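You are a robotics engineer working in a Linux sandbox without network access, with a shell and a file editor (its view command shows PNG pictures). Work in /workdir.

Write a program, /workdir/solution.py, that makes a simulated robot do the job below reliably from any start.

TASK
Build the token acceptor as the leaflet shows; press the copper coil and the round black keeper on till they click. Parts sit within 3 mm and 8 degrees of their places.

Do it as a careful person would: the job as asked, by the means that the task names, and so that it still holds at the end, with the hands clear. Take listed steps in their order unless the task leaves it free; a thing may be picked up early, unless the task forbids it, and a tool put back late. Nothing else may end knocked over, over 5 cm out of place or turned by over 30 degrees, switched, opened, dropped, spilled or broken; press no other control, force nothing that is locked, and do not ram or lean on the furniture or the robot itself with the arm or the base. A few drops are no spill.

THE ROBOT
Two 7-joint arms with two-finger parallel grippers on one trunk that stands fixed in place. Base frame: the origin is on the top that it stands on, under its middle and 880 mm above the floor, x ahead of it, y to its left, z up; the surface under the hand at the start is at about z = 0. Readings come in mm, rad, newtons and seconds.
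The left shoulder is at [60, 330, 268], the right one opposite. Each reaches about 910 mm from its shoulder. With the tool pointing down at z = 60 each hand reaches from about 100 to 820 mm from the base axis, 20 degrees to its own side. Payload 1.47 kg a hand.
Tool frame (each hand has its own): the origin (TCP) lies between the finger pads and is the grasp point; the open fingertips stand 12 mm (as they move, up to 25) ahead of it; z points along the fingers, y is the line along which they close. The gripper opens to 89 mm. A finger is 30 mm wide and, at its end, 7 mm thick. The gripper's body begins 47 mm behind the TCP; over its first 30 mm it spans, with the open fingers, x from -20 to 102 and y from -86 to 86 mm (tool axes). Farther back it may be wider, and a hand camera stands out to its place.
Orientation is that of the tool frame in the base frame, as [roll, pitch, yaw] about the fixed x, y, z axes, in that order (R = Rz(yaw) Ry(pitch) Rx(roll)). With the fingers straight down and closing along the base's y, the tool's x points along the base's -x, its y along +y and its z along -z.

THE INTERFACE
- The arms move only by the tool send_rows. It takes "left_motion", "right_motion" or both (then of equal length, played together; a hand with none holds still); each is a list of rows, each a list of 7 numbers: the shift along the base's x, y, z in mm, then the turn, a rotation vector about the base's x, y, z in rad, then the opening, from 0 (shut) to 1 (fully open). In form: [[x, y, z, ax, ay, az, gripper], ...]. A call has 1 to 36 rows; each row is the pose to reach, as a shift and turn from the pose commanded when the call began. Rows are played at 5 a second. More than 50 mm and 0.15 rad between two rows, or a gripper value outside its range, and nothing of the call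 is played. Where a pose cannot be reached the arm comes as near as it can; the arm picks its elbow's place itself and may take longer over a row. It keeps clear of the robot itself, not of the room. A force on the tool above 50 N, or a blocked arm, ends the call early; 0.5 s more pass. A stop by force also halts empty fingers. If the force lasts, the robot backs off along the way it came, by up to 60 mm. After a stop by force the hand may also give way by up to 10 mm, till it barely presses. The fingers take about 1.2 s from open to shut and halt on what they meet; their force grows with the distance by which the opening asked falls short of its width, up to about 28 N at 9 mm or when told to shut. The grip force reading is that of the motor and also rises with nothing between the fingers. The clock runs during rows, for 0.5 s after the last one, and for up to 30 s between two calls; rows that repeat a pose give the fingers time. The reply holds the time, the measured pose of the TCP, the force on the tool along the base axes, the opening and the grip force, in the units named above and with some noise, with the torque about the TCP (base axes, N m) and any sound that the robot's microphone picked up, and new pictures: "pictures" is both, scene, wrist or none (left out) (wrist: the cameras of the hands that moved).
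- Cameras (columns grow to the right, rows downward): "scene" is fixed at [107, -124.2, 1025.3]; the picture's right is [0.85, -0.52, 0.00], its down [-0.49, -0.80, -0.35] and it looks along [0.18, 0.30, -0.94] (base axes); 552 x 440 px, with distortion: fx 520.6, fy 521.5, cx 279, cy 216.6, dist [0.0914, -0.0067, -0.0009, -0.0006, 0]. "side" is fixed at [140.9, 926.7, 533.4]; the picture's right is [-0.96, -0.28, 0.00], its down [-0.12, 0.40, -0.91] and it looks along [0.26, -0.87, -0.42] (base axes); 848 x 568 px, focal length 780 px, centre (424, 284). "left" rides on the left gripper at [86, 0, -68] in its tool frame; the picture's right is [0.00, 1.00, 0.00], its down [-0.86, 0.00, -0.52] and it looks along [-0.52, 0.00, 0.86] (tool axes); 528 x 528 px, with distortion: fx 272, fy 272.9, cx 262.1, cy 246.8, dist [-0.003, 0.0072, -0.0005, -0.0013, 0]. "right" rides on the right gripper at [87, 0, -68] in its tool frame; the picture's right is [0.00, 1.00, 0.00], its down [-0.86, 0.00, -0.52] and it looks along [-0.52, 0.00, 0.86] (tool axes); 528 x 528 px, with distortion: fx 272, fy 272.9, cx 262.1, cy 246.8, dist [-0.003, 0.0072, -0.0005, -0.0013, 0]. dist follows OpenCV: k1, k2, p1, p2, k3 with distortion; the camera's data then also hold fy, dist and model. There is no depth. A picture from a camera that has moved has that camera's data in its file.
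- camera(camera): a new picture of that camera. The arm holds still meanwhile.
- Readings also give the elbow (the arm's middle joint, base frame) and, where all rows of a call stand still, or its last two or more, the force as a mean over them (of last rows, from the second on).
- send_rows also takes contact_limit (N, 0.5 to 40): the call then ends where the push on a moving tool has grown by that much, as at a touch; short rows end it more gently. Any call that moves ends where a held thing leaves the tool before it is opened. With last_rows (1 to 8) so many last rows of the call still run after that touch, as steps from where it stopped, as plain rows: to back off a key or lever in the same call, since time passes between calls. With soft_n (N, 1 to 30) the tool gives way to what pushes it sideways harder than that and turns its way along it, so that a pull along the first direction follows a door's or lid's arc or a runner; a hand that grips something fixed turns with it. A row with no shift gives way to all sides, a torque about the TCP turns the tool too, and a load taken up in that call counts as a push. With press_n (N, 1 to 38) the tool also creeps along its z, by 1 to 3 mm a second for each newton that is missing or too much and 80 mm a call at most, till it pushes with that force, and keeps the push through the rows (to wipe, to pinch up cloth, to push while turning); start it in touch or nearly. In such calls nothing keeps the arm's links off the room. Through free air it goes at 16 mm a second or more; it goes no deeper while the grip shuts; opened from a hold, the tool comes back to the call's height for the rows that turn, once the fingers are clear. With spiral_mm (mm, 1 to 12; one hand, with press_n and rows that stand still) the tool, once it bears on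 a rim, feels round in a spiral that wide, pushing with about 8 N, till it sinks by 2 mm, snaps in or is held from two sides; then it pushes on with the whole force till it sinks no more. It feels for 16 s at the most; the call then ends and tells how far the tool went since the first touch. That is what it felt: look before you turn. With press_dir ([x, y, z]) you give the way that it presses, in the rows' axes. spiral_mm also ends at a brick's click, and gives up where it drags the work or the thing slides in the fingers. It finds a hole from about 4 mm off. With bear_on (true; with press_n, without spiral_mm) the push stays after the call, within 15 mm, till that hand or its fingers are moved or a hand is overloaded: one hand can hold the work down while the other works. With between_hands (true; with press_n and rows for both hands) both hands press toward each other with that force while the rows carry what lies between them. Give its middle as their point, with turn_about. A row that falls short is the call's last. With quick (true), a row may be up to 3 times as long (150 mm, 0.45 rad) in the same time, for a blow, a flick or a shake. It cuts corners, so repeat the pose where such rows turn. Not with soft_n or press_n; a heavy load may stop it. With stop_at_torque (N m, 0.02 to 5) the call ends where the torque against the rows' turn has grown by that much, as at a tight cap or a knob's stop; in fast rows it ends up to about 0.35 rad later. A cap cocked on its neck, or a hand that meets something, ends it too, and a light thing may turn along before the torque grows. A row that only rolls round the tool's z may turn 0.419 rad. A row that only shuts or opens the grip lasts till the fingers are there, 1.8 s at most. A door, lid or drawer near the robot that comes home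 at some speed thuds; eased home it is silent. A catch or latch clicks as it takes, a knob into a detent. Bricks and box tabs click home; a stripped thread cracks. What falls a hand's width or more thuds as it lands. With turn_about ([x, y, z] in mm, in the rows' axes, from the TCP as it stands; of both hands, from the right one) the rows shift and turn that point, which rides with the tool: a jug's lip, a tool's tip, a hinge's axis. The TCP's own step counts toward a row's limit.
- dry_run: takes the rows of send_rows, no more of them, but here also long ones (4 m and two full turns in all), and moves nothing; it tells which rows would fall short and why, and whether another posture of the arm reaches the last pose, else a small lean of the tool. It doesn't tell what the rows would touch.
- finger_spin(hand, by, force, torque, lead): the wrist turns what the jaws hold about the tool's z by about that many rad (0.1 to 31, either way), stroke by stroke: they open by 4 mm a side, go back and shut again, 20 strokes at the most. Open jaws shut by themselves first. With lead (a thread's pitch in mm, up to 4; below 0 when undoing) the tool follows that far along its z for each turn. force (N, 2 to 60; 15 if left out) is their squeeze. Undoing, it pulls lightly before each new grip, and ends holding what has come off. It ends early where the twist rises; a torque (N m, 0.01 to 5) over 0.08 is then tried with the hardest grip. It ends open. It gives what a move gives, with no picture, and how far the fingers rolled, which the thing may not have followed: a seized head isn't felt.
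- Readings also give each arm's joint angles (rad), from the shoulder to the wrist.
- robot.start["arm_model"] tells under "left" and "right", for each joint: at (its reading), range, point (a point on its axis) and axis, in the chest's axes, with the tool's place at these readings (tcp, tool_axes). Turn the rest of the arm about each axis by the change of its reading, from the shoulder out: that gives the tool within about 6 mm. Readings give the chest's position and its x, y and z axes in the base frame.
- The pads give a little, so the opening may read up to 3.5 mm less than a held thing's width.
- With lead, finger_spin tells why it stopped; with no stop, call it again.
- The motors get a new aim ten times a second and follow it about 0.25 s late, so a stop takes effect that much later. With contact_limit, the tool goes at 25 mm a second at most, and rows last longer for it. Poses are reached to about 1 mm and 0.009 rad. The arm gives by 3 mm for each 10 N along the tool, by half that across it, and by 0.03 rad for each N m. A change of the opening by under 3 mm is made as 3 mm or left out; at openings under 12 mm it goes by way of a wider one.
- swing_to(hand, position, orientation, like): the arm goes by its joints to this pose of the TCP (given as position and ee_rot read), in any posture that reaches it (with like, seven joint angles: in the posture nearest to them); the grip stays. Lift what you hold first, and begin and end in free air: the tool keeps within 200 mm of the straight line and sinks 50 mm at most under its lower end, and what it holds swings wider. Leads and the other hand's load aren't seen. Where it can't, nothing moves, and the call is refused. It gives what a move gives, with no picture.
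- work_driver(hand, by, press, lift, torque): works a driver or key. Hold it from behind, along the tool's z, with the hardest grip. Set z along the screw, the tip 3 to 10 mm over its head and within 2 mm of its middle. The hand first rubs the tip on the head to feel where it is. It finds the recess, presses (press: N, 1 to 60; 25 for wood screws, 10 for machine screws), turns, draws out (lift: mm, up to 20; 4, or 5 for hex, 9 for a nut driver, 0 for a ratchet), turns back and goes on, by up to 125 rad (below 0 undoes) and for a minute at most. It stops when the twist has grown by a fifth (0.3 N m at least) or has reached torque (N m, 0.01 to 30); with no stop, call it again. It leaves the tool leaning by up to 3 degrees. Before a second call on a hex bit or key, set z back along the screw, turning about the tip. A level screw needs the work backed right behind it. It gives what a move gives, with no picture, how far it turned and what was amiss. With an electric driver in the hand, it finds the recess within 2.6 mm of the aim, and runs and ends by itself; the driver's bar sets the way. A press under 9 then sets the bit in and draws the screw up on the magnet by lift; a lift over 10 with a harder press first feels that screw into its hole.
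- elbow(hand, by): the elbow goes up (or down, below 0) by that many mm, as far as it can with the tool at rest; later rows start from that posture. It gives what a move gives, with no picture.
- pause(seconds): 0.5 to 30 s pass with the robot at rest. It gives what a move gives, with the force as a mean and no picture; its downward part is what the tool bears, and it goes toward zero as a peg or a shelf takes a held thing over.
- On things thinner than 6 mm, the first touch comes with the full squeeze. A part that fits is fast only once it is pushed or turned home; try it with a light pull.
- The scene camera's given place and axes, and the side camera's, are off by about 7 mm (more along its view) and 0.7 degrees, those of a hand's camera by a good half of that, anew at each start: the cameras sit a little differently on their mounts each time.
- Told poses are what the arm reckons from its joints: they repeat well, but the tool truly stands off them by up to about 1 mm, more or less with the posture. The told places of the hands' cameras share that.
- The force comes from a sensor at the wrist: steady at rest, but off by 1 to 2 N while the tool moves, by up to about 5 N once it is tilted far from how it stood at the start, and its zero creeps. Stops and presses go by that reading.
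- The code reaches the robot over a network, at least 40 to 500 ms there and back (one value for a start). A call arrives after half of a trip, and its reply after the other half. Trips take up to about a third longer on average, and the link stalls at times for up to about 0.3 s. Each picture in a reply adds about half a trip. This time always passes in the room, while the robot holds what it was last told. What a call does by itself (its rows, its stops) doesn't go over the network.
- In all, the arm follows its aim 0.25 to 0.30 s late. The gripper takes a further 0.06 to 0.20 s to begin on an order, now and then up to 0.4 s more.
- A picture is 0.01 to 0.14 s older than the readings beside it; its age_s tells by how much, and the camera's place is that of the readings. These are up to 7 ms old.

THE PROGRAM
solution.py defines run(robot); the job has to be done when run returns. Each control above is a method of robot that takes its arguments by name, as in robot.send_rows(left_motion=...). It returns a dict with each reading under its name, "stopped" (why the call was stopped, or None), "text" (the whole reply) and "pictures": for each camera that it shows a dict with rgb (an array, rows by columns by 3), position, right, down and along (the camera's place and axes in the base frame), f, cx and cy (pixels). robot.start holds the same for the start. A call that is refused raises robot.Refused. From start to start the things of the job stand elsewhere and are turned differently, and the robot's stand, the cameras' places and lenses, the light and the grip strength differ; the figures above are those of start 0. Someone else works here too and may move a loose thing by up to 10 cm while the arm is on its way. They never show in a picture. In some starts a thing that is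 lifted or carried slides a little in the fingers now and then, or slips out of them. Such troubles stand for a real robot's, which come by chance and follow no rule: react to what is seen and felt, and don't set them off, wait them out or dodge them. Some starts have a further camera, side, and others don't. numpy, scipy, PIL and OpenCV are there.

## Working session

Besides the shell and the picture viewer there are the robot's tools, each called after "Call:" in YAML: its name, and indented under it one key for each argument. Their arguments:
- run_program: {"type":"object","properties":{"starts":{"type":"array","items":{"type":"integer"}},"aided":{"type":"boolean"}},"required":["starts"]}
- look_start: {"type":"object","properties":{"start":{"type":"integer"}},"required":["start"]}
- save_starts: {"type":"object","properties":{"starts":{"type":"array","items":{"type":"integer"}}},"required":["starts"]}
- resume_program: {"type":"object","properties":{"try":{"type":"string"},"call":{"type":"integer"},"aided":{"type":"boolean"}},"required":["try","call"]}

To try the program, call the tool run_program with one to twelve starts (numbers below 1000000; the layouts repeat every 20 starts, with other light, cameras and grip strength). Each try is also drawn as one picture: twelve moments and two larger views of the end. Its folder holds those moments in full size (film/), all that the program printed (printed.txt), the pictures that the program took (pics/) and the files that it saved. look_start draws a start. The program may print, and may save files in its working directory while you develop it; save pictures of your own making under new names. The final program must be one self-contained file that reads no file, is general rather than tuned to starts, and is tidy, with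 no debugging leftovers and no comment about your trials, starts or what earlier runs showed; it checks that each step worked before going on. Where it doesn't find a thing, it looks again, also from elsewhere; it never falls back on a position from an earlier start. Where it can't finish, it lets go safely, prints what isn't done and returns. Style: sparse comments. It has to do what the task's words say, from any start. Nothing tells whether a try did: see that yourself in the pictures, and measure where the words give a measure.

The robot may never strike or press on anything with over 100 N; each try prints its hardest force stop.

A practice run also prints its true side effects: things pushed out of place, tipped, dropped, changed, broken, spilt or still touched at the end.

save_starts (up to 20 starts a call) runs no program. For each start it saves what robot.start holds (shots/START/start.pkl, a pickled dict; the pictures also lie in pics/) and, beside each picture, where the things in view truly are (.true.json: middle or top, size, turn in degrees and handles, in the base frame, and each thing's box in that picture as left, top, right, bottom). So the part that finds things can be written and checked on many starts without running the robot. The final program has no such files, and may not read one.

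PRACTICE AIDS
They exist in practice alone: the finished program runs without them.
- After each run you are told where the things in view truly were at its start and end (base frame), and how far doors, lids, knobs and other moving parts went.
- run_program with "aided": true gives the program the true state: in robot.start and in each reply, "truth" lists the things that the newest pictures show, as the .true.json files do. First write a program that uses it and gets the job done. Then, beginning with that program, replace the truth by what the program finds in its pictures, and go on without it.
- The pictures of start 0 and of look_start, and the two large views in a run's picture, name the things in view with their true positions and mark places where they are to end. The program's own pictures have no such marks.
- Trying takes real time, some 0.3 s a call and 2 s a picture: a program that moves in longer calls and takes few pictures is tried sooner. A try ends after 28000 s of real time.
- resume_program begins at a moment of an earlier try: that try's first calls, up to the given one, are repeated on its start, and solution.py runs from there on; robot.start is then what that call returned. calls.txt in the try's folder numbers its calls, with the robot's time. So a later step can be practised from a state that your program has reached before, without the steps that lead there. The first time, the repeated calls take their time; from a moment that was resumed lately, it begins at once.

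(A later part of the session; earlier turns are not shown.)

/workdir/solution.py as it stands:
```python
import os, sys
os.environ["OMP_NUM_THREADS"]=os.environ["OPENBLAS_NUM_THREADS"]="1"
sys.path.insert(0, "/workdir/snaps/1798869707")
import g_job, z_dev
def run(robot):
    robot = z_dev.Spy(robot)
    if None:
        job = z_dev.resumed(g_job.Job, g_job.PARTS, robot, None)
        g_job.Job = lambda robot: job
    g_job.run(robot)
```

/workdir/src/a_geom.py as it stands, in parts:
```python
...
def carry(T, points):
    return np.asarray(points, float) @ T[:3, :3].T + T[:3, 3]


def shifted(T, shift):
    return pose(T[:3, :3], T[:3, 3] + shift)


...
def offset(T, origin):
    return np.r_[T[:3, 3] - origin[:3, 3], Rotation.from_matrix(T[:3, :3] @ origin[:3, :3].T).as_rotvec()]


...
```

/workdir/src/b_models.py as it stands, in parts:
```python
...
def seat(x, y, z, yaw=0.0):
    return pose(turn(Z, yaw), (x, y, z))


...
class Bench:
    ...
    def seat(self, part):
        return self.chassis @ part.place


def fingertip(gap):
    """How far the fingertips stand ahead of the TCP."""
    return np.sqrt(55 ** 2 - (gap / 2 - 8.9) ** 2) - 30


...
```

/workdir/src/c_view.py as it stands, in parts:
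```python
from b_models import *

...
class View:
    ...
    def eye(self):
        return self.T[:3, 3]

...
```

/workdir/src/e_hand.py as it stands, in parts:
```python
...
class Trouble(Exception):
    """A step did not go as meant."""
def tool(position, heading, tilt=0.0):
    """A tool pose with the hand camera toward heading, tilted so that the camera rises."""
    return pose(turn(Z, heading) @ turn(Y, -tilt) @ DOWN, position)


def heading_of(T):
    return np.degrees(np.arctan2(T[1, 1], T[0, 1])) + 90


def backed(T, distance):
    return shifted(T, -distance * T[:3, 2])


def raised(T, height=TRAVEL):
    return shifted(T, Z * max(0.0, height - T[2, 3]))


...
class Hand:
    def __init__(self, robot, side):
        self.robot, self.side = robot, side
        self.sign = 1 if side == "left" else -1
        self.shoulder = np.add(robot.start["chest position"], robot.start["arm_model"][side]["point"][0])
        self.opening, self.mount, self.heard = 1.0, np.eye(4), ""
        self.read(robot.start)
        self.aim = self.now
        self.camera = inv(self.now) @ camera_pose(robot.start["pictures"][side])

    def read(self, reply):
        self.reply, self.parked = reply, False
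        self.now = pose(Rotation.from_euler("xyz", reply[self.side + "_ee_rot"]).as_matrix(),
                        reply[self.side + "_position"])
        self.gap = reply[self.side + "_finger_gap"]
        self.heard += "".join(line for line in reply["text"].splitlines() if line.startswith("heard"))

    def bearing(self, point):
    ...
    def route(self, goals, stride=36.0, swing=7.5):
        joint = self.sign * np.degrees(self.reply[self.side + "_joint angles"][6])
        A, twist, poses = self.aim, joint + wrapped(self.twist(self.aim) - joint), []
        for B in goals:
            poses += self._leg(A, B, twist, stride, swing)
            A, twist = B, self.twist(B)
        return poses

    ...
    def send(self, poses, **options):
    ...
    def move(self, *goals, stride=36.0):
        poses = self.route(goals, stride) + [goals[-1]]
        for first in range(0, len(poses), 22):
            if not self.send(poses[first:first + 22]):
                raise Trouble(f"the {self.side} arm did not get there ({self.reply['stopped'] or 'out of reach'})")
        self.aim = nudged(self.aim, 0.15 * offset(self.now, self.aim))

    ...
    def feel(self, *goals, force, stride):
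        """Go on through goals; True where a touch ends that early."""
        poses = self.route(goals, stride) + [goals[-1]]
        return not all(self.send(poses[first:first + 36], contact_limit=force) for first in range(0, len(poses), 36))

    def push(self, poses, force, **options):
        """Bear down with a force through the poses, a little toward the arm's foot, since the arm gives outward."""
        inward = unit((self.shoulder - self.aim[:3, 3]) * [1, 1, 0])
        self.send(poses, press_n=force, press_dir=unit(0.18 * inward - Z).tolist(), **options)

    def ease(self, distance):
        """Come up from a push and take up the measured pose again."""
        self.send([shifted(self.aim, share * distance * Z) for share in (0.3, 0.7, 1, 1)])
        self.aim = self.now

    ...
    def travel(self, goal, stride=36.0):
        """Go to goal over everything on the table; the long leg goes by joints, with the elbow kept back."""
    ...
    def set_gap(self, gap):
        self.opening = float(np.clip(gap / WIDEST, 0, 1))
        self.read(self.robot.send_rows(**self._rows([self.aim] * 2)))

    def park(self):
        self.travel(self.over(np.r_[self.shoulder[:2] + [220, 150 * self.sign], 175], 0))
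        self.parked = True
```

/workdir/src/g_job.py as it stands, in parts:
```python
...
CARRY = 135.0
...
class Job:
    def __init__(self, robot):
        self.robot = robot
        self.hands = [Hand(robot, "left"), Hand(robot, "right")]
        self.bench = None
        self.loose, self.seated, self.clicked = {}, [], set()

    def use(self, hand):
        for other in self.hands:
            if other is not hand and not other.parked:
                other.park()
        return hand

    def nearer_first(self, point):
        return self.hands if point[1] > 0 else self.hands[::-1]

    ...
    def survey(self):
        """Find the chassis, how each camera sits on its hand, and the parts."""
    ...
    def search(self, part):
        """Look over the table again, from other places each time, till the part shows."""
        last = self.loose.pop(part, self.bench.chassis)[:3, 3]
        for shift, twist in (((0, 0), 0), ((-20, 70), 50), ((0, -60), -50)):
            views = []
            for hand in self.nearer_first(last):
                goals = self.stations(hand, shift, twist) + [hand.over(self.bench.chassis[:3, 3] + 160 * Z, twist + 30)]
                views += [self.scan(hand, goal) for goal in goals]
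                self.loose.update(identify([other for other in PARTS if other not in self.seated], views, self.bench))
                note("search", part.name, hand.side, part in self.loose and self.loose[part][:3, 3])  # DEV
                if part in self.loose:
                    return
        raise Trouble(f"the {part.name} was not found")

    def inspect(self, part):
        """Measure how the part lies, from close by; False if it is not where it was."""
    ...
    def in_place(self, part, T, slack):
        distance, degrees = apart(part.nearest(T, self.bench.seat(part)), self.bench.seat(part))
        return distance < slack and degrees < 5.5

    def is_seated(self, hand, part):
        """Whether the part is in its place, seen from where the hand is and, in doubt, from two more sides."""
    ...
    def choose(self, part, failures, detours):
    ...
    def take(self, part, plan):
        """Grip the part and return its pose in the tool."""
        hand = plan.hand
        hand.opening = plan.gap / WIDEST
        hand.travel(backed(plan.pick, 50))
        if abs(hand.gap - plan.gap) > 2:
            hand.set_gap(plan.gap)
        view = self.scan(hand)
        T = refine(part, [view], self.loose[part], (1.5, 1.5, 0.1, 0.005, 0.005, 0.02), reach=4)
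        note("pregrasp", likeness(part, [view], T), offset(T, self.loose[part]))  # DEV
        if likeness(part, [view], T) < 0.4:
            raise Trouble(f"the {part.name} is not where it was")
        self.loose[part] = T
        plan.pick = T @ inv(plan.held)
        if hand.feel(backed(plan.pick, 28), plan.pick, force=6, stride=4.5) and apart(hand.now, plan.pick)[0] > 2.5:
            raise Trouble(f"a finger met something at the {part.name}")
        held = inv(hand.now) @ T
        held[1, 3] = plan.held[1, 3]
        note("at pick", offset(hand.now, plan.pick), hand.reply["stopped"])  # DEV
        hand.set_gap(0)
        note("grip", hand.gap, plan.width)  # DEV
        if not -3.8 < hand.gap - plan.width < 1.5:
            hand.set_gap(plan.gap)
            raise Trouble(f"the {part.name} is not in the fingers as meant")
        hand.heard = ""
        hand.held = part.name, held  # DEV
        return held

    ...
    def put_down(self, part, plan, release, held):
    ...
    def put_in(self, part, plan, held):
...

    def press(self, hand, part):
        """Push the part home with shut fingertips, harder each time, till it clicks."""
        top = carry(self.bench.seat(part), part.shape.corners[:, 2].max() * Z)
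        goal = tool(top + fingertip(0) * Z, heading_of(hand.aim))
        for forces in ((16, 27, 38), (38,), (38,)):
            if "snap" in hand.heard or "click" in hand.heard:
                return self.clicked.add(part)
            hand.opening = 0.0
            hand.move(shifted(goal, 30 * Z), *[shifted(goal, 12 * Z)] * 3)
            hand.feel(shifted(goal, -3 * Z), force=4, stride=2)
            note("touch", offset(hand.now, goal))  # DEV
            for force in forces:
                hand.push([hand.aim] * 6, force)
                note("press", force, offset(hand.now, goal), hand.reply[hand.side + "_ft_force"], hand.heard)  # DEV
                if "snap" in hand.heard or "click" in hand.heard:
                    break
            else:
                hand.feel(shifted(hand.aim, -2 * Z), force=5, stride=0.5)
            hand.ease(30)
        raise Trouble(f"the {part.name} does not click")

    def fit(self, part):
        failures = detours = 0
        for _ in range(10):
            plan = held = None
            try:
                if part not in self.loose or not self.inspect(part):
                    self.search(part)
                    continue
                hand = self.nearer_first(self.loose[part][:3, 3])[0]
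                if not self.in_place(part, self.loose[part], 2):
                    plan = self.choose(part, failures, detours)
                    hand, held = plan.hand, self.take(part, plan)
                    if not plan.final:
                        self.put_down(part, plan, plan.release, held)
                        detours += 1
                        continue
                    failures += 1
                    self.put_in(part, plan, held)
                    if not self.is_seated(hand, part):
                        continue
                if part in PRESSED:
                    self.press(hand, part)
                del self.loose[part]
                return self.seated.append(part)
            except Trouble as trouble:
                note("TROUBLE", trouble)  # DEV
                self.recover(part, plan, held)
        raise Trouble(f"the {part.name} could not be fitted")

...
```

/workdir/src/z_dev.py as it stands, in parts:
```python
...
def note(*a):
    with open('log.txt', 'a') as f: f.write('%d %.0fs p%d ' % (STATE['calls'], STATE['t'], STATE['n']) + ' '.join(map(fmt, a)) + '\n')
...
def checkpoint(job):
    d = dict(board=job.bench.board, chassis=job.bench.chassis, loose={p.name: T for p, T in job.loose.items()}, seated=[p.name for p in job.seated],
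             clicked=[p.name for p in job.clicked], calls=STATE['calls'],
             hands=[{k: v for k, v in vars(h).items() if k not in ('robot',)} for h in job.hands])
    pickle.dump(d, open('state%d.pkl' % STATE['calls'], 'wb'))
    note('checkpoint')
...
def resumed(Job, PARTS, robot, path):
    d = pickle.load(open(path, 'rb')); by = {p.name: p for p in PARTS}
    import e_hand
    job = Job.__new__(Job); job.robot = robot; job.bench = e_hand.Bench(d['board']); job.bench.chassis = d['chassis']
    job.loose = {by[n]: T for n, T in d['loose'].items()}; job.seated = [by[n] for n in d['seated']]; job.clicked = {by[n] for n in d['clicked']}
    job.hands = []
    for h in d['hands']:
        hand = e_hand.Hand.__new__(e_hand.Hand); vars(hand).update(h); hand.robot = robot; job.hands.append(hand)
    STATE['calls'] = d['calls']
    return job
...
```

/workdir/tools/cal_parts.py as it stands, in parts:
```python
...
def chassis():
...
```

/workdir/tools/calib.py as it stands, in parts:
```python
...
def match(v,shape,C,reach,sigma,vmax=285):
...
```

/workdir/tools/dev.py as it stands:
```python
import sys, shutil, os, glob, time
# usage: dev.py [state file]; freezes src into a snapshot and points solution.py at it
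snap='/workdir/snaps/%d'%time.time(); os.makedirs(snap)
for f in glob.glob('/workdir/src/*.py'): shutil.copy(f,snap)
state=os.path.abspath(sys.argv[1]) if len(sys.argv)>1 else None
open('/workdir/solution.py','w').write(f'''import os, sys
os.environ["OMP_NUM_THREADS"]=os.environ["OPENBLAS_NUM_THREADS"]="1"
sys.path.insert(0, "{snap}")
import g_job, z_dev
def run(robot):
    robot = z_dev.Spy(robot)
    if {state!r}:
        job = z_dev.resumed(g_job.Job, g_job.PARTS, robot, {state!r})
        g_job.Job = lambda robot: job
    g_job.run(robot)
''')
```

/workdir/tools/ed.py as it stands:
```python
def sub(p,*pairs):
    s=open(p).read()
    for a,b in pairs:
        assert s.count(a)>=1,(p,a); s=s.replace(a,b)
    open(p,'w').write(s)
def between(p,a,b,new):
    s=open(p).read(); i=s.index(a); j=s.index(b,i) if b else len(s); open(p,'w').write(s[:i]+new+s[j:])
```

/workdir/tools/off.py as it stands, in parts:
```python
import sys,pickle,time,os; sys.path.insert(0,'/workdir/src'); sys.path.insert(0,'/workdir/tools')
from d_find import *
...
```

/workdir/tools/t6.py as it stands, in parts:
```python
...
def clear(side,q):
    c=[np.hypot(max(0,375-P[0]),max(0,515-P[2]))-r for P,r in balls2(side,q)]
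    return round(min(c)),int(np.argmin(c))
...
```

```bash
cd /workdir && cat > /tmp/e1.py <<'EOF'
import sys; sys.path.insert(0,'/workdir/tools')
from ed import *
g='/workdir/src/g_job.py'
between(g,"    def press(self, hand, part):",None,'''    def press(self, hand, part):
        """Push the part home with shut fingertips, harder each time, till it clicks."""
        top = carry(self.bench.seat(part), part.shape.corners[:, 2].max() * Z)
        goal = tool(top + fingertip(0) * Z, heading_of(hand.aim))
        hand.opening = 0.0
        hand.travel(shifted(goal, 35 * Z))
        for forces in ((16, 27, 38), (38, 38)):
            hand.move(*[shifted(goal, 14 * Z)] * 4)
            hand.feel(shifted(goal, -3 * Z), force=4, stride=2)
            note("touch", offset(hand.now, goal))  # DEV
            for force in forces:
                if not hand.clicked:
                    hand.push([hand.aim] * 6, force)
                    note("press", force, offset(hand.now, goal), hand.reply[hand.side + "_ft_force"], hand.clicked)  # DEV
            hand.ease(30)
            if hand.clicked:
                break
        return hand.clicked

    # ---- the whole job

    def fit(self, part):
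        failures = detours = 0
        stuck = False
        for _ in range(12):
            plan = held = None
            if part not in self.loose:
                self.search(part)
            try:
                if not self.inspect(part):
                    del self.loose[part]
                    continue
                hand = self.nearer_first(self.loose[part][:3, 3])[0]
                if part not in self.clicked and (stuck or not self.in_place(part, self.loose[part], 2)):
                    plan = self.choose(part, failures, detours)
                    failures += plan.final
                    hand, held, stuck = plan.hand, self.take(part, plan), False
                    if not plan.final:
                        self.put_down(part, plan, plan.release, held)
                        detours += 1
                        continue
                    self.put_in(part, plan, held)
                    if part in PRESSED and hand.clicked:
                        self.clicked.add(part)
                    elif not self.is_seated(hand, part):
                        continue
                if part in PRESSED and part not in self.clicked:
                    hand.clicked = False
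                    stuck = not self.press(hand, part)
                    if stuck:
                        continue
                    self.clicked.add(part)
                del self.loose[part]
                return self.seated.append(part)
            except (Trouble, self.robot.Refused) as trouble:
                note("TROUBLE", trouble)  # DEV
                self.recover(part, plan, held)
        raise Trouble(f"the {part.name} could not be fitted")

    def recover(self, part, plan, held):
        """Put back what is still held, and lift the hands clear."""
        if held is not None and plan.hand.opening == 0 and plan.hand.gap > 4:
            try:
                self.put_down(part, plan, plan.pick, held)
            except Trouble:
                plan.hand.set_gap(plan.gap)
        for hand in self.hands:
            if not hand.parked and hand.aim[2, 3] < CARRY - 5:
                hand.send(hand.route([backed(hand.aim, 20), raised(backed(hand.aim, 20), CARRY)]))

    def check(self, parts):
        """Look at these parts once more; any that has left its place is to be fitted again."""
        hand = self.use(self.nearer_first(self.bench.chassis[:3, 3])[0])
        for part in parts:
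            if not self.is_seated(hand, part):
                note("UNSEATED", part.name)  # DEV
                self.seated.remove(part)
                self.loose[part] = self.bench.seat(part)

    def work(self):
        if self.bench is None:
            self.survey()
        for stage, open_to_view in ((INSIDE, INSIDE), (PARTS, [KEEPER])):
            for _ in range(3):
                missing = [part for part in stage if part not in self.seated]
                for part in missing:
                    checkpoint(self)  # DEV
                    self.fit(part)
                if missing:
                    self.check(open_to_view)
            if any(part not in self.seated for part in stage):
                raise Trouble("a part does not stay in its place")

    def stand_clear(self):
        for hand in self.hands:
            try:
                hand.park()
            except (Trouble, self.robot.Refused) as trouble:
                print("A hand could not be parked:", trouble)


def run(robot):
    job = Job(robot)
    try:
        job.work()
        print("The token acceptor is built.")
    except (Trouble, robot.Refused) as trouble:
        print(f"Stopped: {trouble}. Not fitted:", ", ".join(part.name for part in PARTS if part not in job.seated))
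    job.stand_clear()
''')
sub(g,('        hand.heard = ""\n','        hand.clicked = False\n'),
 ('''        last = self.loose.pop(part, self.bench.chassis)[:3, 3]
''','''        last = self.last_seen.get(part, self.bench.chassis)[:3, 3]
'''),
 ("        self.loose, self.seated, self.clicked = {}, [], set()","        self.loose, self.last_seen, self.seated, self.clicked = {}, {}, [], set()"),
 ("""                    del self.loose[part]
                    continue
""","""                    self.last_seen[part] = self.loose.pop(part)
                    continue
"""))
h='/workdir/src/e_hand.py'
sub(h,('self.opening, self.mount, self.heard = 1.0, np.eye(4), ""','self.opening, self.mount, self.clicked = 1.0, np.eye(4), False'),
 ('''        self.heard += "".join(line for line in reply["text"].splitlines() if line.startswith("heard"))
''','''        self.clicked |= any(sound in str(reply.get("heard", "")) for sound in ("snap", "click"))
'''))
sub('/workdir/src/z_dev.py',("job.hands = []\n","job.hands = []; job.last_seen = {}\n"))
EOF
python /tmp/e1.py
cat > tools/build.py <<'EOF'
import re, sys
out=[]
for m in ("a_geom","b_models","c_view","d_find","e_hand","f_plan","g_job"):
    lines=[l for l in open(f'/workdir/src/{m}.py').read().splitlines() if not l.rstrip().endswith('# DEV') and not re.match(r'from [a-g]_\w+ import \*',l)]
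    out.append('\n'.join(lines).strip('\n'))
head=open('/workdir/src/header.txt').read()
text=head+'\n\n\n'.join(out)+'\n'
text=text.replace("except (Trouble, self.robot.Refused) as trouble:\n                self.recover","except (Trouble, self.robot.Refused):\n                self.recover")
path=sys.argv[1] if len(sys.argv)>1 else '/workdir/solution.py'
open(path,'w').write(text); compile(text,path,'exec'); print(path,len(text.splitlines()),'lines')
EOF
cat > src/header.txt <<'EOF'
"""Build the token acceptor: find the parts with the hand cameras, fit them in the leaflet's order, press two home.

Lengths are in mm, poses are 4 x 4 matrices in the base frame, and plain angles are in degrees.
"""
EOF
python tools/build.py /tmp/final.py && python tools/dev.py && cd src && python -c "import g_job"
```

```text
/tmp/final.py 1577 lines
```

Call:
run_program:
  starts: [11,14]
  aided: true

```text
start 11: the program ran to its end; ended at 504 s after 207 calls; force stops 0; side effects: none; picture: runs/014_start11/film.png
truly, at the start (base frame, mm): token rail middle [167.0, -257.0, 18.0], turned 54.0 degrees; slug magnet middle [219.0, -260.0, 20.0], turned 141.0 degrees; weighing rocker middle [407.0, 93.0, 19.0], turned 177.0 degrees; credit switch middle [456.0, -130.0, 18.0], turned 24.0 degrees; gate plate middle [408.0, -250.0, 22.0], turned -106.0 degrees; return lever middle [273.0, 90.0, 18.0], turned -132.0 degrees; lockout coil middle [361.0, 145.0, 8.0], turned 118.0 degrees; lever keeper middle [363.0, -117.0, 20.0], turned 6.0 degrees; token acceptor chassis middle [255.0, -78.0, 49.0], turned -90.0 degrees; token acceptor work board middle [320.0, -80.0, 6.0], turned -90.0 degrees; token acceptor leaflet middle [595.0, 100.0, 133.0],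 turned -89.0 degrees; counter zero key middle [492.0, -288.0, 33.0], slid to -0.0 (shut 0.0, open 3.0); token counter switch middle [485.0, -323.0, 29.0], turned to -0.0 degrees (shut 0.0, open 40.0); token counter weighing pan middle [570.0, -270.0, 85.0], slid to 0.0 (shut -2.0, open 24.0); print key middle [502.0, -570.0, 98.0], slid to -0.0 (shut 0.0, open 3.0)
truly, at the end (base frame, mm): token rail middle [230.0, -58.0, 47.0], turned 78.0 degrees; slug magnet middle [283.0, -76.0, 49.0], turned 90.0 degrees; weighing rocker middle [264.0, -38.0, 48.0], turned -90.0 degrees; credit switch middle [245.0, -114.0, 47.0], turned -90.0 degrees; gate plate middle [255.0, -80.0, 69.0], turned -90.0 degrees; return lever middle [255.0, -148.0, 69.0], turned -90.0 degrees; lockout coil middle [282.0, -108.0, 49.0], turned 88.0 degrees; lever keeper middle [291.0, -136.0, 82.0], turned 6.0 degrees; weighing tray middle [230.0, 620.0, 6.0], turned -90.0 degrees; wash card middle [230.0, -630.0, 1.0], turned -175.0 degrees; wash card middle [360.0, -620.0, 1.0], turned -98.0 degrees; ticket printer switch middle [460.0, -612.0, 78.0], turned to 40.0 degrees (shut 0.0, open 40.0); print key middle [502.0, -570.0, 98.0], slid to -0.0 (shut 0.0, open 3.0); sealer time dial middle [526.0, 430.0, 27.0], turned to 0.0 degrees (shut 0.0, open 180.0); token counter switch middle [485.0, -323.0, 29.0], turned to -0.0 degrees (shut 0.0, open 40.0); counter zero key middle [492.0, -288.0, 33.0], slid to -0.0 (shut 0.0, open 3.0)
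truly, parts that move: counter zero key slides from 0 (shut) to 3 (open) mm: -0 at the start, -0 to -0 on the way, -0 at the end; token counter switch turns from 0 (shut) to 40 (open) degrees: -0 at the start, -0 to -0 on the way, -0 at the end; token counter weighing pan slides from -2 (shut) to 24 (open) mm: 0 at the start, 0 to 0 on the way, 0 at the end; print key slides from 0 (shut) to 3 (open) mm: -0 at the start, -0 to -0 on the way, -0 at the end; sealer time dial turns from 0 (shut) to 180 (open) degrees: 0 at the start, 0 to 0 on the way, 0 at the end; sealer arm turns from 0 (shut) to 20 (open) degrees: -0 at the start, -0 to -0 on the way, -0 at the end; ticket printer switch turns from 0 (shut) to 40 (open) degrees: 40 at the start, 40 to 40 on the way, 40 at the end
The token acceptor is built.

start 14: the program ran to its end; ended at 536 s after 249 calls; force stops 0; side effects: pressed on linen shelf with the arm or base; picture: runs/014_start14/film.png
truly, at the start (base frame, mm): token rail middle [158.0, 122.0, 6.0], turned 54.0 degrees; slug magnet middle [176.0, -76.0, 20.0], turned -18.0 degrees; weighing rocker middle [263.0, 133.0, 7.0], turned -77.0 degrees; credit switch middle [297.0, -182.0, 18.0], turned 16.0 degrees; gate plate middle [406.0, -154.0, 22.0], turned -81.0 degrees; return lever middle [376.0, 138.0, 12.0], turned -150.0 degrees; lockout coil middle [307.0, 79.0, 20.0], turned -7.0 degrees; lever keeper middle [347.0, -302.0, 8.0], turned -98.0 degrees; order card middle [445.0, -60.0, 541.0], turned -180.0 degrees; token acceptor chassis middle [255.0, -78.0, 49.0], turned -90.0 degrees; token acceptor work board middle [320.0, -80.0, 6.0], turned -90.0 degrees; token acceptor leaflet middle [590.0, 90.0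, 133.0], turned -90.0 degrees; counter zero key middle [492.0, -288.0, 33.0], slid to -0.0 (shut 0.0, open 3.0); token counter weighing pan middle [570.0, -270.0, 85.0], slid to 0.0 (shut -2.0, open 24.0); token counter switch middle [485.0, -323.0, 29.0], turned to -0.0 degrees (shut 0.0, open 40.0); face towel middle [542.0, 358.0, 543.0], its own corners [[399.0, 506.0, 543.0], [392.0, 235.0, 543.0], [668.0, 220.0, 543.0], [675.0, 491.0, 543.0]], 100% lying open
truly, at the end (base frame, mm): token rail middle [229.0, -59.0, 47.0], turned 78.0 degrees; slug magnet middle [283.0, -76.0, 49.0], turned 90.0 degrees; weighing rocker middle [265.0, -38.0, 48.0], turned -90.0 degrees; credit switch middle [245.0, -114.0, 47.0], turned -90.0 degrees; gate plate middle [255.0, -80.0, 69.0], turned -90.0 degrees; return lever middle [254.0, -148.0, 69.0], turned -90.0 degrees; lockout coil middle [282.0, -108.0, 49.0], turned -37.0 degrees; lever keeper middle [351.0, -173.0, 20.0], turned 6.0 degrees; weighing tray middle [230.0, 620.0, 6.0], turned -90.0 degrees; wash card middle [230.0, -630.0, 1.0], turned -175.0 degrees; wash card middle [360.0, -620.0, 1.0], turned -98.0 degrees; print key middle [502.0, -570.0, 98.0], slid to -0.0 (shut 0.0, open 3.0); sealer time dial middle [526.0, 430.0, 27.0], turned to 0.0 degrees (shut 0.0, open 180.0); token counter switch middle [485.0, -323.0, 29.0], turned to -0.0 degrees (shut 0.0, open 40.0); counter zero key middle [492.0, -288.0, 33.0], slid to -0.0 (shut 0.0, open 3.0); ticket printer lid middle [577.0, -570.0, 101.0], turned to -0.0 degrees (shut 0.0, open 100.0)
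truly, parts that move: counter zero key slides from 0 (shut) to 3 (open) mm: -0 at the start, -0 to -0 on the way, -0 at the end; token counter weighing pan slides from -2 (shut) to 24 (open) mm: 0 at the start, 0 to 0 on the way, 0 at the end; token counter switch turns from 0 (shut) to 40 (open) degrees: -0 at the start, -0 to -0 on the way, -0 at the end; sealer time dial turns from 0 (shut) to 180 (open) degrees: 0 at the start, 0 to 0 on the way, 0 at the end; sealer arm turns from 0 (shut) to 20 (open) degrees: -0 at the start, -0 to -0 on the way, -0 at the end; ticket printer switch turns from 0 (shut) to 40 (open) degrees: 40 at the start, 40 to 40 on the way, 40 at the end; print key slides from 0 (shut) to 3 (open) mm: -0 at the start, -0 to -0 on the way, -0 at the end; ticket printer lid turns from 0 (shut) to 100 (open) degrees: -0 at the start, -0 to -0 on the way, -0 at the end
Stopped: the lever keeper could not be fitted. Not fitted: lever keeper
```

```bash
cd /workdir && cat runs/014_start11/log.txt | cut -c1-200
```

```text
14 28s p5 calib left [255.06 -79.81   0.  ] 0.71
25 51s p10 calib right [255.42 -79.05   0.  ] 0.71
25 51s p10 survey ()
25 51s p10 checkpoint
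30 83s p12 inspect slug magnet 0.90 ([ 219.82 -259.65   20.78] [ 0. -0.  1.])
31 83s p12 plan slug magnet True 5.28 right 16 31.00 27.47 12.00 -49.00 12.01 [ 8.    0.   25.99]
33 91s p13 pregrasp 0.91 [0.2 0.6 0. ][ 0.1 -0.  -0.9]
34 96s p13 at pick [-0.4 -0.1  0.5][-0.   0.2 -0.1] None
35 98s p13 grip 16.00 16
37 103s p14 in hand 0.91 [-0.   0.1 -1.3][0.1 0.5 0.2]
37 103s p14 frame 0.62 [0.1 0.  0.2][ 0.1 -0.  -0. ]
39 109s p14 down 0 [0.3 0.2 0.4][-0.1 -0.   0.2] True
42 112s p15 frame 0.66 [ 0.1 -0.2  0.2][ 0.  -0.   0.1]
42 112s p15 seated slug magnet 0.70 [-0.2  0.6  0. ][-1.4 -1.   3.1]
42 112s p15 checkpoint
49 128s p17 inspect weighing rocker 0.99 ([404.45  90.28  18.81] [-0. -0.  1.])
50 128s p17 plan weighing rocker True 7.62 left 15 30.00 23.61 0.04 142.68 0.00 [-2.   -0.74 24.48]
52 137s p18 pregrasp 1.00 [ 0.2 -0.2 -0. ][ 0.1 -0.  -0.1]
53 142s p18 at pick [ 0.3  0.1 -0.2][0.  0.1 0.1] None
54 144s p18 grip 14.80 15
57 151s p19 in hand 0.79 [-0.   0.1  0.4][ 0.1  0.2 -0. ]
57 151s p19 frame 0.70 [-0.5 -0.3  0.1][ 0.1 -0.  -0.1]
61 160s p19 down 0 [-0.2 -0.4 -0.9][ 0.4 -0.  -0.4] False
64 164s p20 frame 0.69 [-0.  -0.   0.1][ 0.1 -0.   0. ]
64 164s p20 seated weighing rocker 0.77 [0.1 0.6 0. ][ 0.8 -1.1  0.3]
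64 164s p20 checkpoint
71 181s p22 inspect token rail 0.96 ([ 167.77 -256.76   18.24] [ 0. -0.  1.])
72 181s p22 plan token rail True 7.61 right 12 27.00 20.01 12.00 19.81 12.01 [ 4.    0.   23.42]
74 189s p23 pregrasp 0.99 [-0. -0. -0.][-0. -0.  0.]
75 194s p23 at pick [0.4 0.3 0.4][ 0.1  0.  -0.2] None
76 196s p23 grip 12.20 12
78 201s p24 in hand 0.84 [0.  0.2 0.2][-0.2 -0.4  0.5]
78 201s p24 frame 0.67 [0.7 0.7 0.2][ 0.1 -0.  -0. ]
80 208s p24 down 0 [ 0.1 -0.3 -0.3][ 0.2 -0.   0.2] True
83 211s p25 frame 0.70 [-0.3  0.1  0.2][ 0.1  0.  -0. ]
83 211s p25 seated token rail 0.98 [ 0.2  0.4 -0. ][ 0.5 -1.   0.4]
83 211s p25 checkpoint
90 229s p27 inspect lockout coil 0.92 ([360.6  145.17   6.96] [0. 0. 1.])
91 229s p27 plan lockout coil True 1.82 left 22 37.00 -28.36 0.02 -26.94 0.00 [ 0.    0.   20.96]
93 239s p28 pregrasp 1.01 [ 0.2  0.  -0. ][-0. -0. -0.]
94 244s p28 at pick [0.3 0.1 0.4][ 0.  -0.2 -0.1] None
95 246s p28 grip 22.00 22
97 251s p29 in hand 0.71 [-0.  -0.1 -0.2][ 0.  -0.1  0. ]
97 251s p29 slid? 0.61 [ 0.  -0.1 -0.1][ 0.  -1.3  0. ]
97 251s p29 frame 0.63 [-0.6 -1.1  0.1][ 0.1 -0.1 -0.1]
101 260s p29 down 0 [0.6 0.2 0.3][-0.2  0.3 -0.2] True
104 264s p30 frame 0.65 [-0.1  0.  -0.1][ 0.  -0.   0.1]
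104 264s p30 seated lockout coil 0.88 [ 0.2  0.1 -0. ][-1.3 -0.   0. ]
107 272s p30 touch [-0.1 -0.4  0.8][-0.2  0.   0.2]
108 274s p30 press 16 [-0.1 -0.8  0.6][-0.1 -0.1  0.2] (-3.30 4.20 16.90) False
109 276s p30 press 27 [-0.1 -0.8  0.5][-0.2 -0.2  0.2] (-5.20 8.40 28.20) False
110 278s p30 press 38 [-0.4 -0.5 -0.4][-0.2 -0.2  0.3] (-8.10 13.40 42.20) True
111 280s p30 checkpoint
118 296s p32 inspect credit switch 0.96 ([ 452.83 -130.     18.47] [ 0. -0.  1.])
119 296s p32 plan credit switch True 9.95 right 38 53.00 87.27 0.07 -48.66 0.00 [-4.   -4.   21.56]
122 307s p33 pregrasp 1.10 [-0.3 -0.1 -0. ][-0.1 -0.1 -0.7]
123 312s p33 at pick [-0.3 -0.1  0.2][0.  0.  0.2] None
124 314s p33 grip 38.00 38
127 322s p34 in hand 0.86 [-0.1 -0.  -0.2][0.  0.5 0. ]
127 322s p34 frame 0.59 [0.6 0.6 0.3][0.1 0.1 0.1]
131 331s p34 down 0 [-0.1 -0.1  0. ][-0.1 -0.1 -0. ] False
134 335s p35 frame 0.63 [0.  0.1 0.3][ 0.1  0.  -0. ]
134 335s p35 seated credit switch 0.97 [-0.2 -0.1 -0. ][ 0.4 -0.8 -0.1]
135 335s p36 frame 0.62 [0.  0.1 0.3][ 0.1  0.  -0. ]
135 335s p36 seated slug magnet 0.76 [-0.3  0.2 -0. ][-1.   0.3  0. ]
136 335s p37 frame 0.63 [0.  0.  0.3][0.1 0.  0. ]
136 335s p37 seated weighing rocker 0.89 [0.  0.4 0. ][ 0.3 -0.9 -0.1]
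137 335s p38 frame 0.64 [-0.  -0.   0.3][ 0.1  0.  -0. ]
137 335s p38 seated token rail 0.96 [ 0.2  0.2 -0. ][-0.9  0.1  1.2]
138 335s p39 frame 0.64 [0.  0.  0.3][0.1 0.  0. ]
138 335s p39 seated lockout coil 0.97 [ 0.2 -0.1 -0. ][-0. -1.  0.]
139 335s p40 frame 0.65 [-0.  -0.   0.3][ 0.1  0.  -0. ]
139 335s p40 seated credit switch 0.95 [-0.2 -0.1 -0. ][ 0.5 -0.9 -0.2]
139 335s p40 checkpoint
144 352s p42 inspect gate plate 0.78 ([ 409.08 -249.55   12.58] [-0.  0.  1.])
145 352s p42 plan gate plate True 0.71 right 12 27.00 59.25 0.11 36.73 0.00 [ 0.    0.   19.92]
147 360s p43 pregrasp 0.85 [-0.2  0.3 -0. ][-0.1 -0.1  0.2]
148 365s p43 at pick [-0.1  0.   0.2][-0.   0.2 -0.2] None
149 367s p43 grip 12.20 12
151 372s p44 in hand 0.75 [ 0.   0.3 -0.1][-0.4 -0.2  0.2]
151 372s p44 frame 0.57 [ 0.1 -0.3 -0.1][-0.  0.  0.]
153 380s p44 down 0 [0.3 0.4 0.4][-0.1 -0.2 -0.1] True
156 384s p45 frame 0.52 [-0.1 -0.  -0.1][-0. -0. -0.]
156 384s p45 seated gate plate 0.73 [ 0.3  0.4 -0. ][ 0.1 -0.7 -0. ]
156 384s p45 checkpoint
163 400s p47 inspect return lever 0.93 ([281.37  97.42  17.41] [0. 0. 1.])
164 400s p47 plan return lever True 2.36 left 14 29.00 3.72 0.08 66.82 0.00 [-10.     3.83  21.97]
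166 407s p48 pregrasp 0.88 [ 0.1 -0.  -0. ][ 0.  -0.   0.1]
167 412s p48 at pick [ 0.2 -0.   0.3][-0.  -0.   0.1] None
168 414s p48 grip 14.10 14
170 419s p49 in hand 0.85 [-0.1 -0.1 -0.1][-0.1 -0.2 -0.2]
170 419s p49 frame 0.45 [-0.4 -0.4 -0.1][ 0.   0.  -0.3]
174 430s p49 down 0 [ 0.1  0.1 -0.6][0.2 0.1 0.2] False
177 434s p50 frame 0.41 [-0.3  0.1 -0.1][ 0.   0.  -0.1]
177 434s p50 seated return lever 0.86 [ 1.2 -0.6 -0. ][-0.7 -0.5  0. ]
177 434s p50 checkpoint
184 451s p52 inspect lever keeper 0.86 ([ 363.58 -115.95   20.26] [ 0. -0.  1.])
185 451s p52 plan lever keeper True 1.62 right 16 31.00 4.81 0.01 -0.35 0.00 [ 0.    0.   19.99]
187 459s p53 pregrasp 0.85 [ 0.1 -0.  -0. ][-0. -0.  0.]
188 464s p53 at pick [0.2 0.1 0.1][-0.  -0.  -0.1] None
189 466s p53 grip 15.60 16
191 470s p54 in hand 0.79 [-0.   0.1  0.1][-0.  0.  0.]
191 470s p54 frame 0.48 [0.5 0.4 0. ][-0.  -0.   0.4]
193 476s p54 down 0 [ 0.7 -0.   1.5][ 0.   0.  -0.1] True
196 479s p55 frame 0.48 [ 0.1 -0.1 -0.1][-0.1 -0.  -0.1]
196 479s p55 seated lever keeper 0.61 [ 0.  -0.4  0. ][-0.1 -0.2 -0. ]
199 488s p55 touch [-0.4 -0.   1.6][-0.1 -0.1  0. ]
200 490s p55 press 16 [-0.2  0.3  1.2][ 0.  -0.1 -0. ] (-5.50 -4.00 17.40) False
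201 492s p55 press 27 [-0.2  0.3  0.2][ 0.1 -0.3  0.1] (-7.70 -6.10 29.70) True
203 494s p56 frame 0.46 [0.2 0.  0.1][-0.  -0.1  0.1]
203 494s p56 seated lever keeper 0.49 [-0.1 -0.3 -0. ][-0.3  0.1  0. ]
205 499s p57 frame 0.51 [ 0.2  0.2 -0.3][-0.  0. -0.]
205 499s p57 seated lever keeper 0.60 [-0.1 -0.3  0.1][-0.9  0.1  0. ]
```

```bash
cd /workdir && cat runs/014_start14/log.txt | cut -c1-220
```

```text
14 24s p5 calib left [254.82 -79.63   0.  ] 0.70
25 42s p10 calib right [255.15 -79.47   0.  ] 0.66
25 42s p10 survey ()
25 42s p10 checkpoint
30 64s p12 inspect slug magnet 0.78 ([175.89 -76.06  19.88] [0. 0. 1.])
31 64s p12 plan slug magnet True 2.43 right 22 37.00 -84.64 0.02 41.67 0.00 [ 4.    0.   24.96]
33 70s p13 pregrasp 0.80 [-0.1  0.4 -0. ][ 0.  -0.1  0.3]
34 75s p13 at pick [0.1 0.3 0.3][-0.  -0.2 -0.2] None
35 76s p13 grip 21.90 22
38 83s p14 in hand 0.79 [-0.1 -0.  -0.9][ 0.  -0.1 -0. ]
38 83s p14 frame 0.72 [0.2 0.1 0.5][ 0.1 -0.1  0. ]
40 87s p14 down 0 [-0.2 -0.2  4.2][-0.1  0.   0.2] True
41 90s p14 down 1 [-0.4 -0.1  4.4][-0.1  0.  -0.4] True
42 93s p14 down 2 [0.6 1.6 5.5][-0.   0.   0.2] True
43 98s p14 down 3 [-0.3 -0.9 -0.5][-0.1  0.   0.2] False
46 101s p15 frame 0.67 [-0.3 -0.2  0.2][ 0.  -0.1  0. ]
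46 101s p15 seated slug magnet 0.78 [ 0.5 -0.1  0. ][ 0.4 -3.3  2.1]
46 101s p15 checkpoint
53 114s p17 inspect weighing rocker 0.96 ([266.43 132.46   6.73] [-0.  0.  1.])
54 114s p17 plan weighing rocker True 6.81 left 15 30.00 -36.46 12.00 -33.25 11.97 [ 4.    0.73 23.48]
56 121s p18 pregrasp 0.86 [-0.1  0.  -0. ][-0.  -0.  -0.6]
57 125s p18 at pick [-0.2 -0.4 -0.4][ 0.  -0.   0.1] None
58 127s p18 grip 14.70 15
60 131s p19 in hand 0.86 [-0.1 -0.  -0.6][-0.1  0.5 -0.3]
60 131s p19 frame 0.74 [-0.6 -0.4 -0.1][ 0.1 -0.   0. ]
62 137s p19 down 0 [0.1 0.4 0.2][ 0.4  0.3 -0.1] True
65 140s p20 frame 0.72 [ 0.1  0.1 -0.1][ 0. -0.  0.]
65 140s p20 seated weighing rocker 0.94 [ 0.3 -0.7  0. ][-0.3 -0.8  0.5]
65 140s p20 checkpoint
72 152s p22 inspect token rail 1.06 ([157.98 122.54   5.26] [ 0. -0.  1.])
73 152s p22 plan token rail True 6.39 left 12 21.00 -64.67 0.08 -36.79 0.00 [16.    0.   21.42]
75 157s p23 pregrasp 1.09 [-0.1  0.1  0. ][ 0.1 -0.1 -0.1]
76 162s p23 at pick [-0.1  0.   0.3][-0.2  0.1  0.2] None
77 163s p23 grip 12.00 12
79 168s p24 in hand 0.96 [ 0.  -0.1 -0.5][ 0.  -0.5 -0.1]
79 168s p24 frame 0.68 [-0.2  0.3 -0. ][ 0.1  0.  -0.1]
81 173s p24 down 0 [ 0.4 -0.  -0.7][-0.  -0.1  0. ] False
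84 176s p25 frame 0.67 [ 0.1  0.  -0.1][ 0.1  0.  -0. ]
84 176s p25 seated token rail 0.99 [ 0.3 -0.9 -0. ][-0.5 -0.8  0. ]
84 176s p25 checkpoint
90 188s p27 inspect lockout coil 0.93 ([306.31  79.71  18.99] [ 0. -0.  1.])
91 188s p27 plan lockout coil True 1.82 left 22 37.00 -14.56 0.02 -26.93 0.00 [ 0.    0.   20.96]
93 195s p28 pregrasp 1.02 [ 0.3 -0.6 -0. ][-0.  0. -0.]
94 199s p28 at pick [ 0.3  0.1 -0. ][ 0.1  0.1 -0.1] None
95 201s p28 grip 21.60 22
97 206s p29 in hand 0.75 [-0.  -0.1 -1.2][ 0.  -0.1 -0. ]
97 206s p29 frame 0.65 [ 0.3 -0.2 -0. ][ 0.1 -0.1 -0.1]
99 211s p29 down 0 [ 0.  -0.6  1.4][ 0.2 -0.1  0.1] True
102 214s p30 frame 0.68 [0.1 0.1 0. ][ 0.  -0.   0.1]
102 214s p30 seated lockout coil 0.89 [0.3 0.2 0. ][-0.4  0.4  0. ]
105 220s p30 touch [-0.   0.2  0.8][-0.1 -0.   0. ]
106 222s p30 press 16 [ 0.3 -0.2  0.5][-0.3 -0.1  0. ] (-2.60 3.80 16.40) False
107 224s p30 press 27 [ 0.2  0.  -0.5][-0.4 -0.2 -0.1] (-4.40 7.70 29.20) True
108 225s p30 checkpoint
115 239s p32 inspect credit switch 0.93 ([ 293.28 -181.64   18.19] [ 0. -0.  1.])
116 239s p32 plan credit switch True 8.62 right 38 53.00 74.42 0.05 -49.10 0.00 [-2.   -4.   20.56]
119 248s p33 pregrasp 0.93 [ 0.2 -0.4 -0. ][-0.  -0.  -0.9]
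120 252s p33 at pick [0.2 0.2 0.4][ 0.2  0.1 -0.1] None
121 254s p33 grip 38.10 38
124 261s p34 in hand 0.84 [-0.1 -0.1 -0.8][0.  0.7 0.1]
124 261s p34 frame 0.56 [ 0.2 -0.2  0.1][0.1 0.1 0.1]
126 265s p34 down 0 [-0.1  0.   9.8][-0.1  0.1 -0. ] True
127 270s p34 down 1 [-0.   0.5  0.4][-0.1  0.1 -0. ] True
130 273s p35 frame 0.60 [0.2 0.1 0.2][ 0.1  0.1 -0.1]
130 273s p35 seated credit switch 0.79 [ 0.6  0.2 -0. ][ 1.3 -1.2 -0.8]
131 273s p36 frame 0.56 [-0.1 -0.   0.1][0.1 0.  0. ]
131 273s p36 seated slug magnet 0.75 [ 0.5 -0.7 -0. ][-0.3  1.1  0.1]
132 273s p37 frame 0.58 [-0.   0.   0.1][0.1 0.1 0. ]
132 273s p37 seated weighing rocker 0.77 [ 0.6 -0.4  0. ][ 0.2 -1.1  1. ]
133 273s p38 frame 0.60 [ 0.  -0.   0.1][ 0.1  0.1 -0. ]
133 273s p38 seated token rail 0.93 [ 0.3 -0.5 -0. ][-1.   1.3  1.3]
134 273s p39 frame 0.59 [ 0.  -0.   0.1][0.1 0.1 0. ]
134 273s p39 seated lockout coil 0.87 [ 0.5 -0.2 -0. ][-0.1 -1.4  0. ]
135 273s p40 frame 0.59 [0.  0.  0.1][ 0.1  0.  -0. ]
135 273s p40 seated credit switch 0.79 [ 0.6  0.2 -0. ][ 1.7 -1.  -1.3]
135 273s p40 checkpoint
140 286s p42 inspect gate plate 0.76 ([ 406.16 -153.51   12.29] [-0.  0.  1.])
141 286s p42 plan gate plate True 0.80 right 12 27.00 70.09 0.20 36.63 0.00 [ 0.   -0.   19.92]
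144 294s p43 pregrasp 0.83 [ 0.1 -0.1  0.1][-0.2 -0.  -0.1]
145 298s p43 at pick [-0.2 -0.1  0.5][ 0.1 -0.1  0.1] None
146 300s p43 grip 12.00 12
148 304s p44 in hand 0.77 [-0.1  0.1 -1.7][ 0.2 -0.1 -0. ]
148 304s p44 frame 0.57 [-0.3 -0.2 -0. ][-0. -0. -0.]
152 313s p44 down 0 [ 0.1 -0.5  0.7][-0.2  0.1  0.1] True
155 316s p45 frame 0.48 [ 0.2  0.2 -0.1][-0.  -0.   0.1]
155 316s p45 seated gate plate 0.66 [-0.1 -0.3  0. ][-0.1 -0.2  0. ]
155 316s p45 checkpoint
162 331s p47 inspect return lever 0.88 ([386.08 143.31  11.97] [0.15 0.04 0.99])
163 331s p47 plan return lever True 2.90 left 14 29.00 -29.91 9.08 66.73 0.00 [-10.     3.83  21.97]
165 338s p48 pregrasp 0.86 [ 0.1 -0.1 -0. ][0.2 0.1 0.1]
166 342s p48 at pick [ 0.3  0.6 -0.3][0.  0.  0.1] None
167 344s p48 grip 14.40 14
169 349s p49 in hand 0.83 [-0.1 -0.3 -0.9][-0.3 -0.   0.1]
169 349s p49 frame 0.48 [-0.7  0.3 -0. ][ 0.  -0.  -0.2]
171 356s p49 down 0 [-0.2 -0.1  0.7][-0.3  0.1 -0.2] True
174 359s p50 frame 0.47 [ 0.2  0.2 -0.2][-0.  -0.   0.1]
174 359s p50 seated return lever 0.89 [-0.3 -0.4 -0.1][-2.6 -0.6 -0. ]
174 359s p50 checkpoint
181 373s p52 inspect lever keeper 0.88 ([ 346.81 -301.8     8.6 ] [-0. -0. -1.])
182 373s p52 plan lever keeper False 42.40 right 16 31.00 -43.85 12.00 67.56 59.00 [-8.    0.   23.49]
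184 378s p53 pregrasp 0.90 [ 0.1 -0.  -0. ][-0. -0.  0.]
185 383s p53 at pick [-0.1 -0.1  0.2][-0.1 -0.1  0.1] None
186 384s p53 grip 15.60 16
189 396s p53 put down [-0.1  0.2  0.6][-0.2  0.  -0.1] None
195 409s p55 inspect lever keeper 0.75 ([ 351.44 -172.63   19.98] [-0.  1.  0.])
196 409s p55 plan lever keeper False 8.65 right 16 31.00 65.29 0.00 67.21 59.00 [-8.   -0.   20.99]
199 417s p56 pregrasp 0.70 [-0.  -0.2 -0. ][ 0.  0. -0.]
200 421s p56 TROUBLE a finger met something at the lever keeper
205 433s p58 inspect lever keeper 0.72 ([ 351.41 -173.01   20.12] [-0.  1.  0.])
206 433s p58 plan lever keeper False 8.67 right 16 31.00 67.62 0.00 67.21 59.00 [-8.   -0.   20.99]
209 441s p59 pregrasp 0.73 [-0.1  0.1 -0. ][ 0.   0.  -0.2]
210 445s p59 TROUBLE a finger met something at the lever keeper
215 457s p61 inspect lever keeper 0.69 ([ 351.46 -172.91   20.08] [0. 1. 0.])
216 457s p61 plan lever keeper False 8.68 right 16 31.00 68.09 0.00 67.21 59.00 [-8.   -0.   20.99]
219 465s p62 pregrasp 0.71 [-0.4  0.2 -0. ][ 0.   0.  -0.1]
220 471s p62 TROUBLE a finger met something at the lever keeper
225 482s p63 TROUBLE the right arm did not get there (stopped in row 10 (right hand): the arm was blocked (forearm on something outside); the commanded pose is now the measured one)
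228 488s p64 TROUBLE the right arm did not get there (stopped in row 10 (right hand): the arm was blocked (forearm on something outside); the commanded pose is now the measured one)
231 495s p65 TROUBLE the right arm did not get there (stopped in row 10 (right hand): the arm was blocked (forearm on something outside); the commanded pose is now the measured one)
234 502s p66 TROUBLE the right arm did not get there (stopped in row 10 (right hand): the arm was blocked (forearm on something outside); the commanded pose is now the measured one)
237 508s p67 TROUBLE the right arm did not get there (stopped in row 10 (right hand): the arm was blocked (forearm on something outside); the commanded pose is now the measured one)
240 515s p68 TROUBLE the right arm did not get there (stopped in row 11 (right hand): the arm was blocked (forearm on something outside); the commanded pose is now the measured one)
243 522s p69 TROUBLE the right arm did not get there (stopped in row 11 (right hand): the arm was blocked (forearm on something outside); the commanded pose is now the measured one)
246 530s p70 TROUBLE the right arm did not get there (stopped in row 11 (right hand): the arm was blocked (forearm on something outside); the commanded pose is now the measured one)
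```

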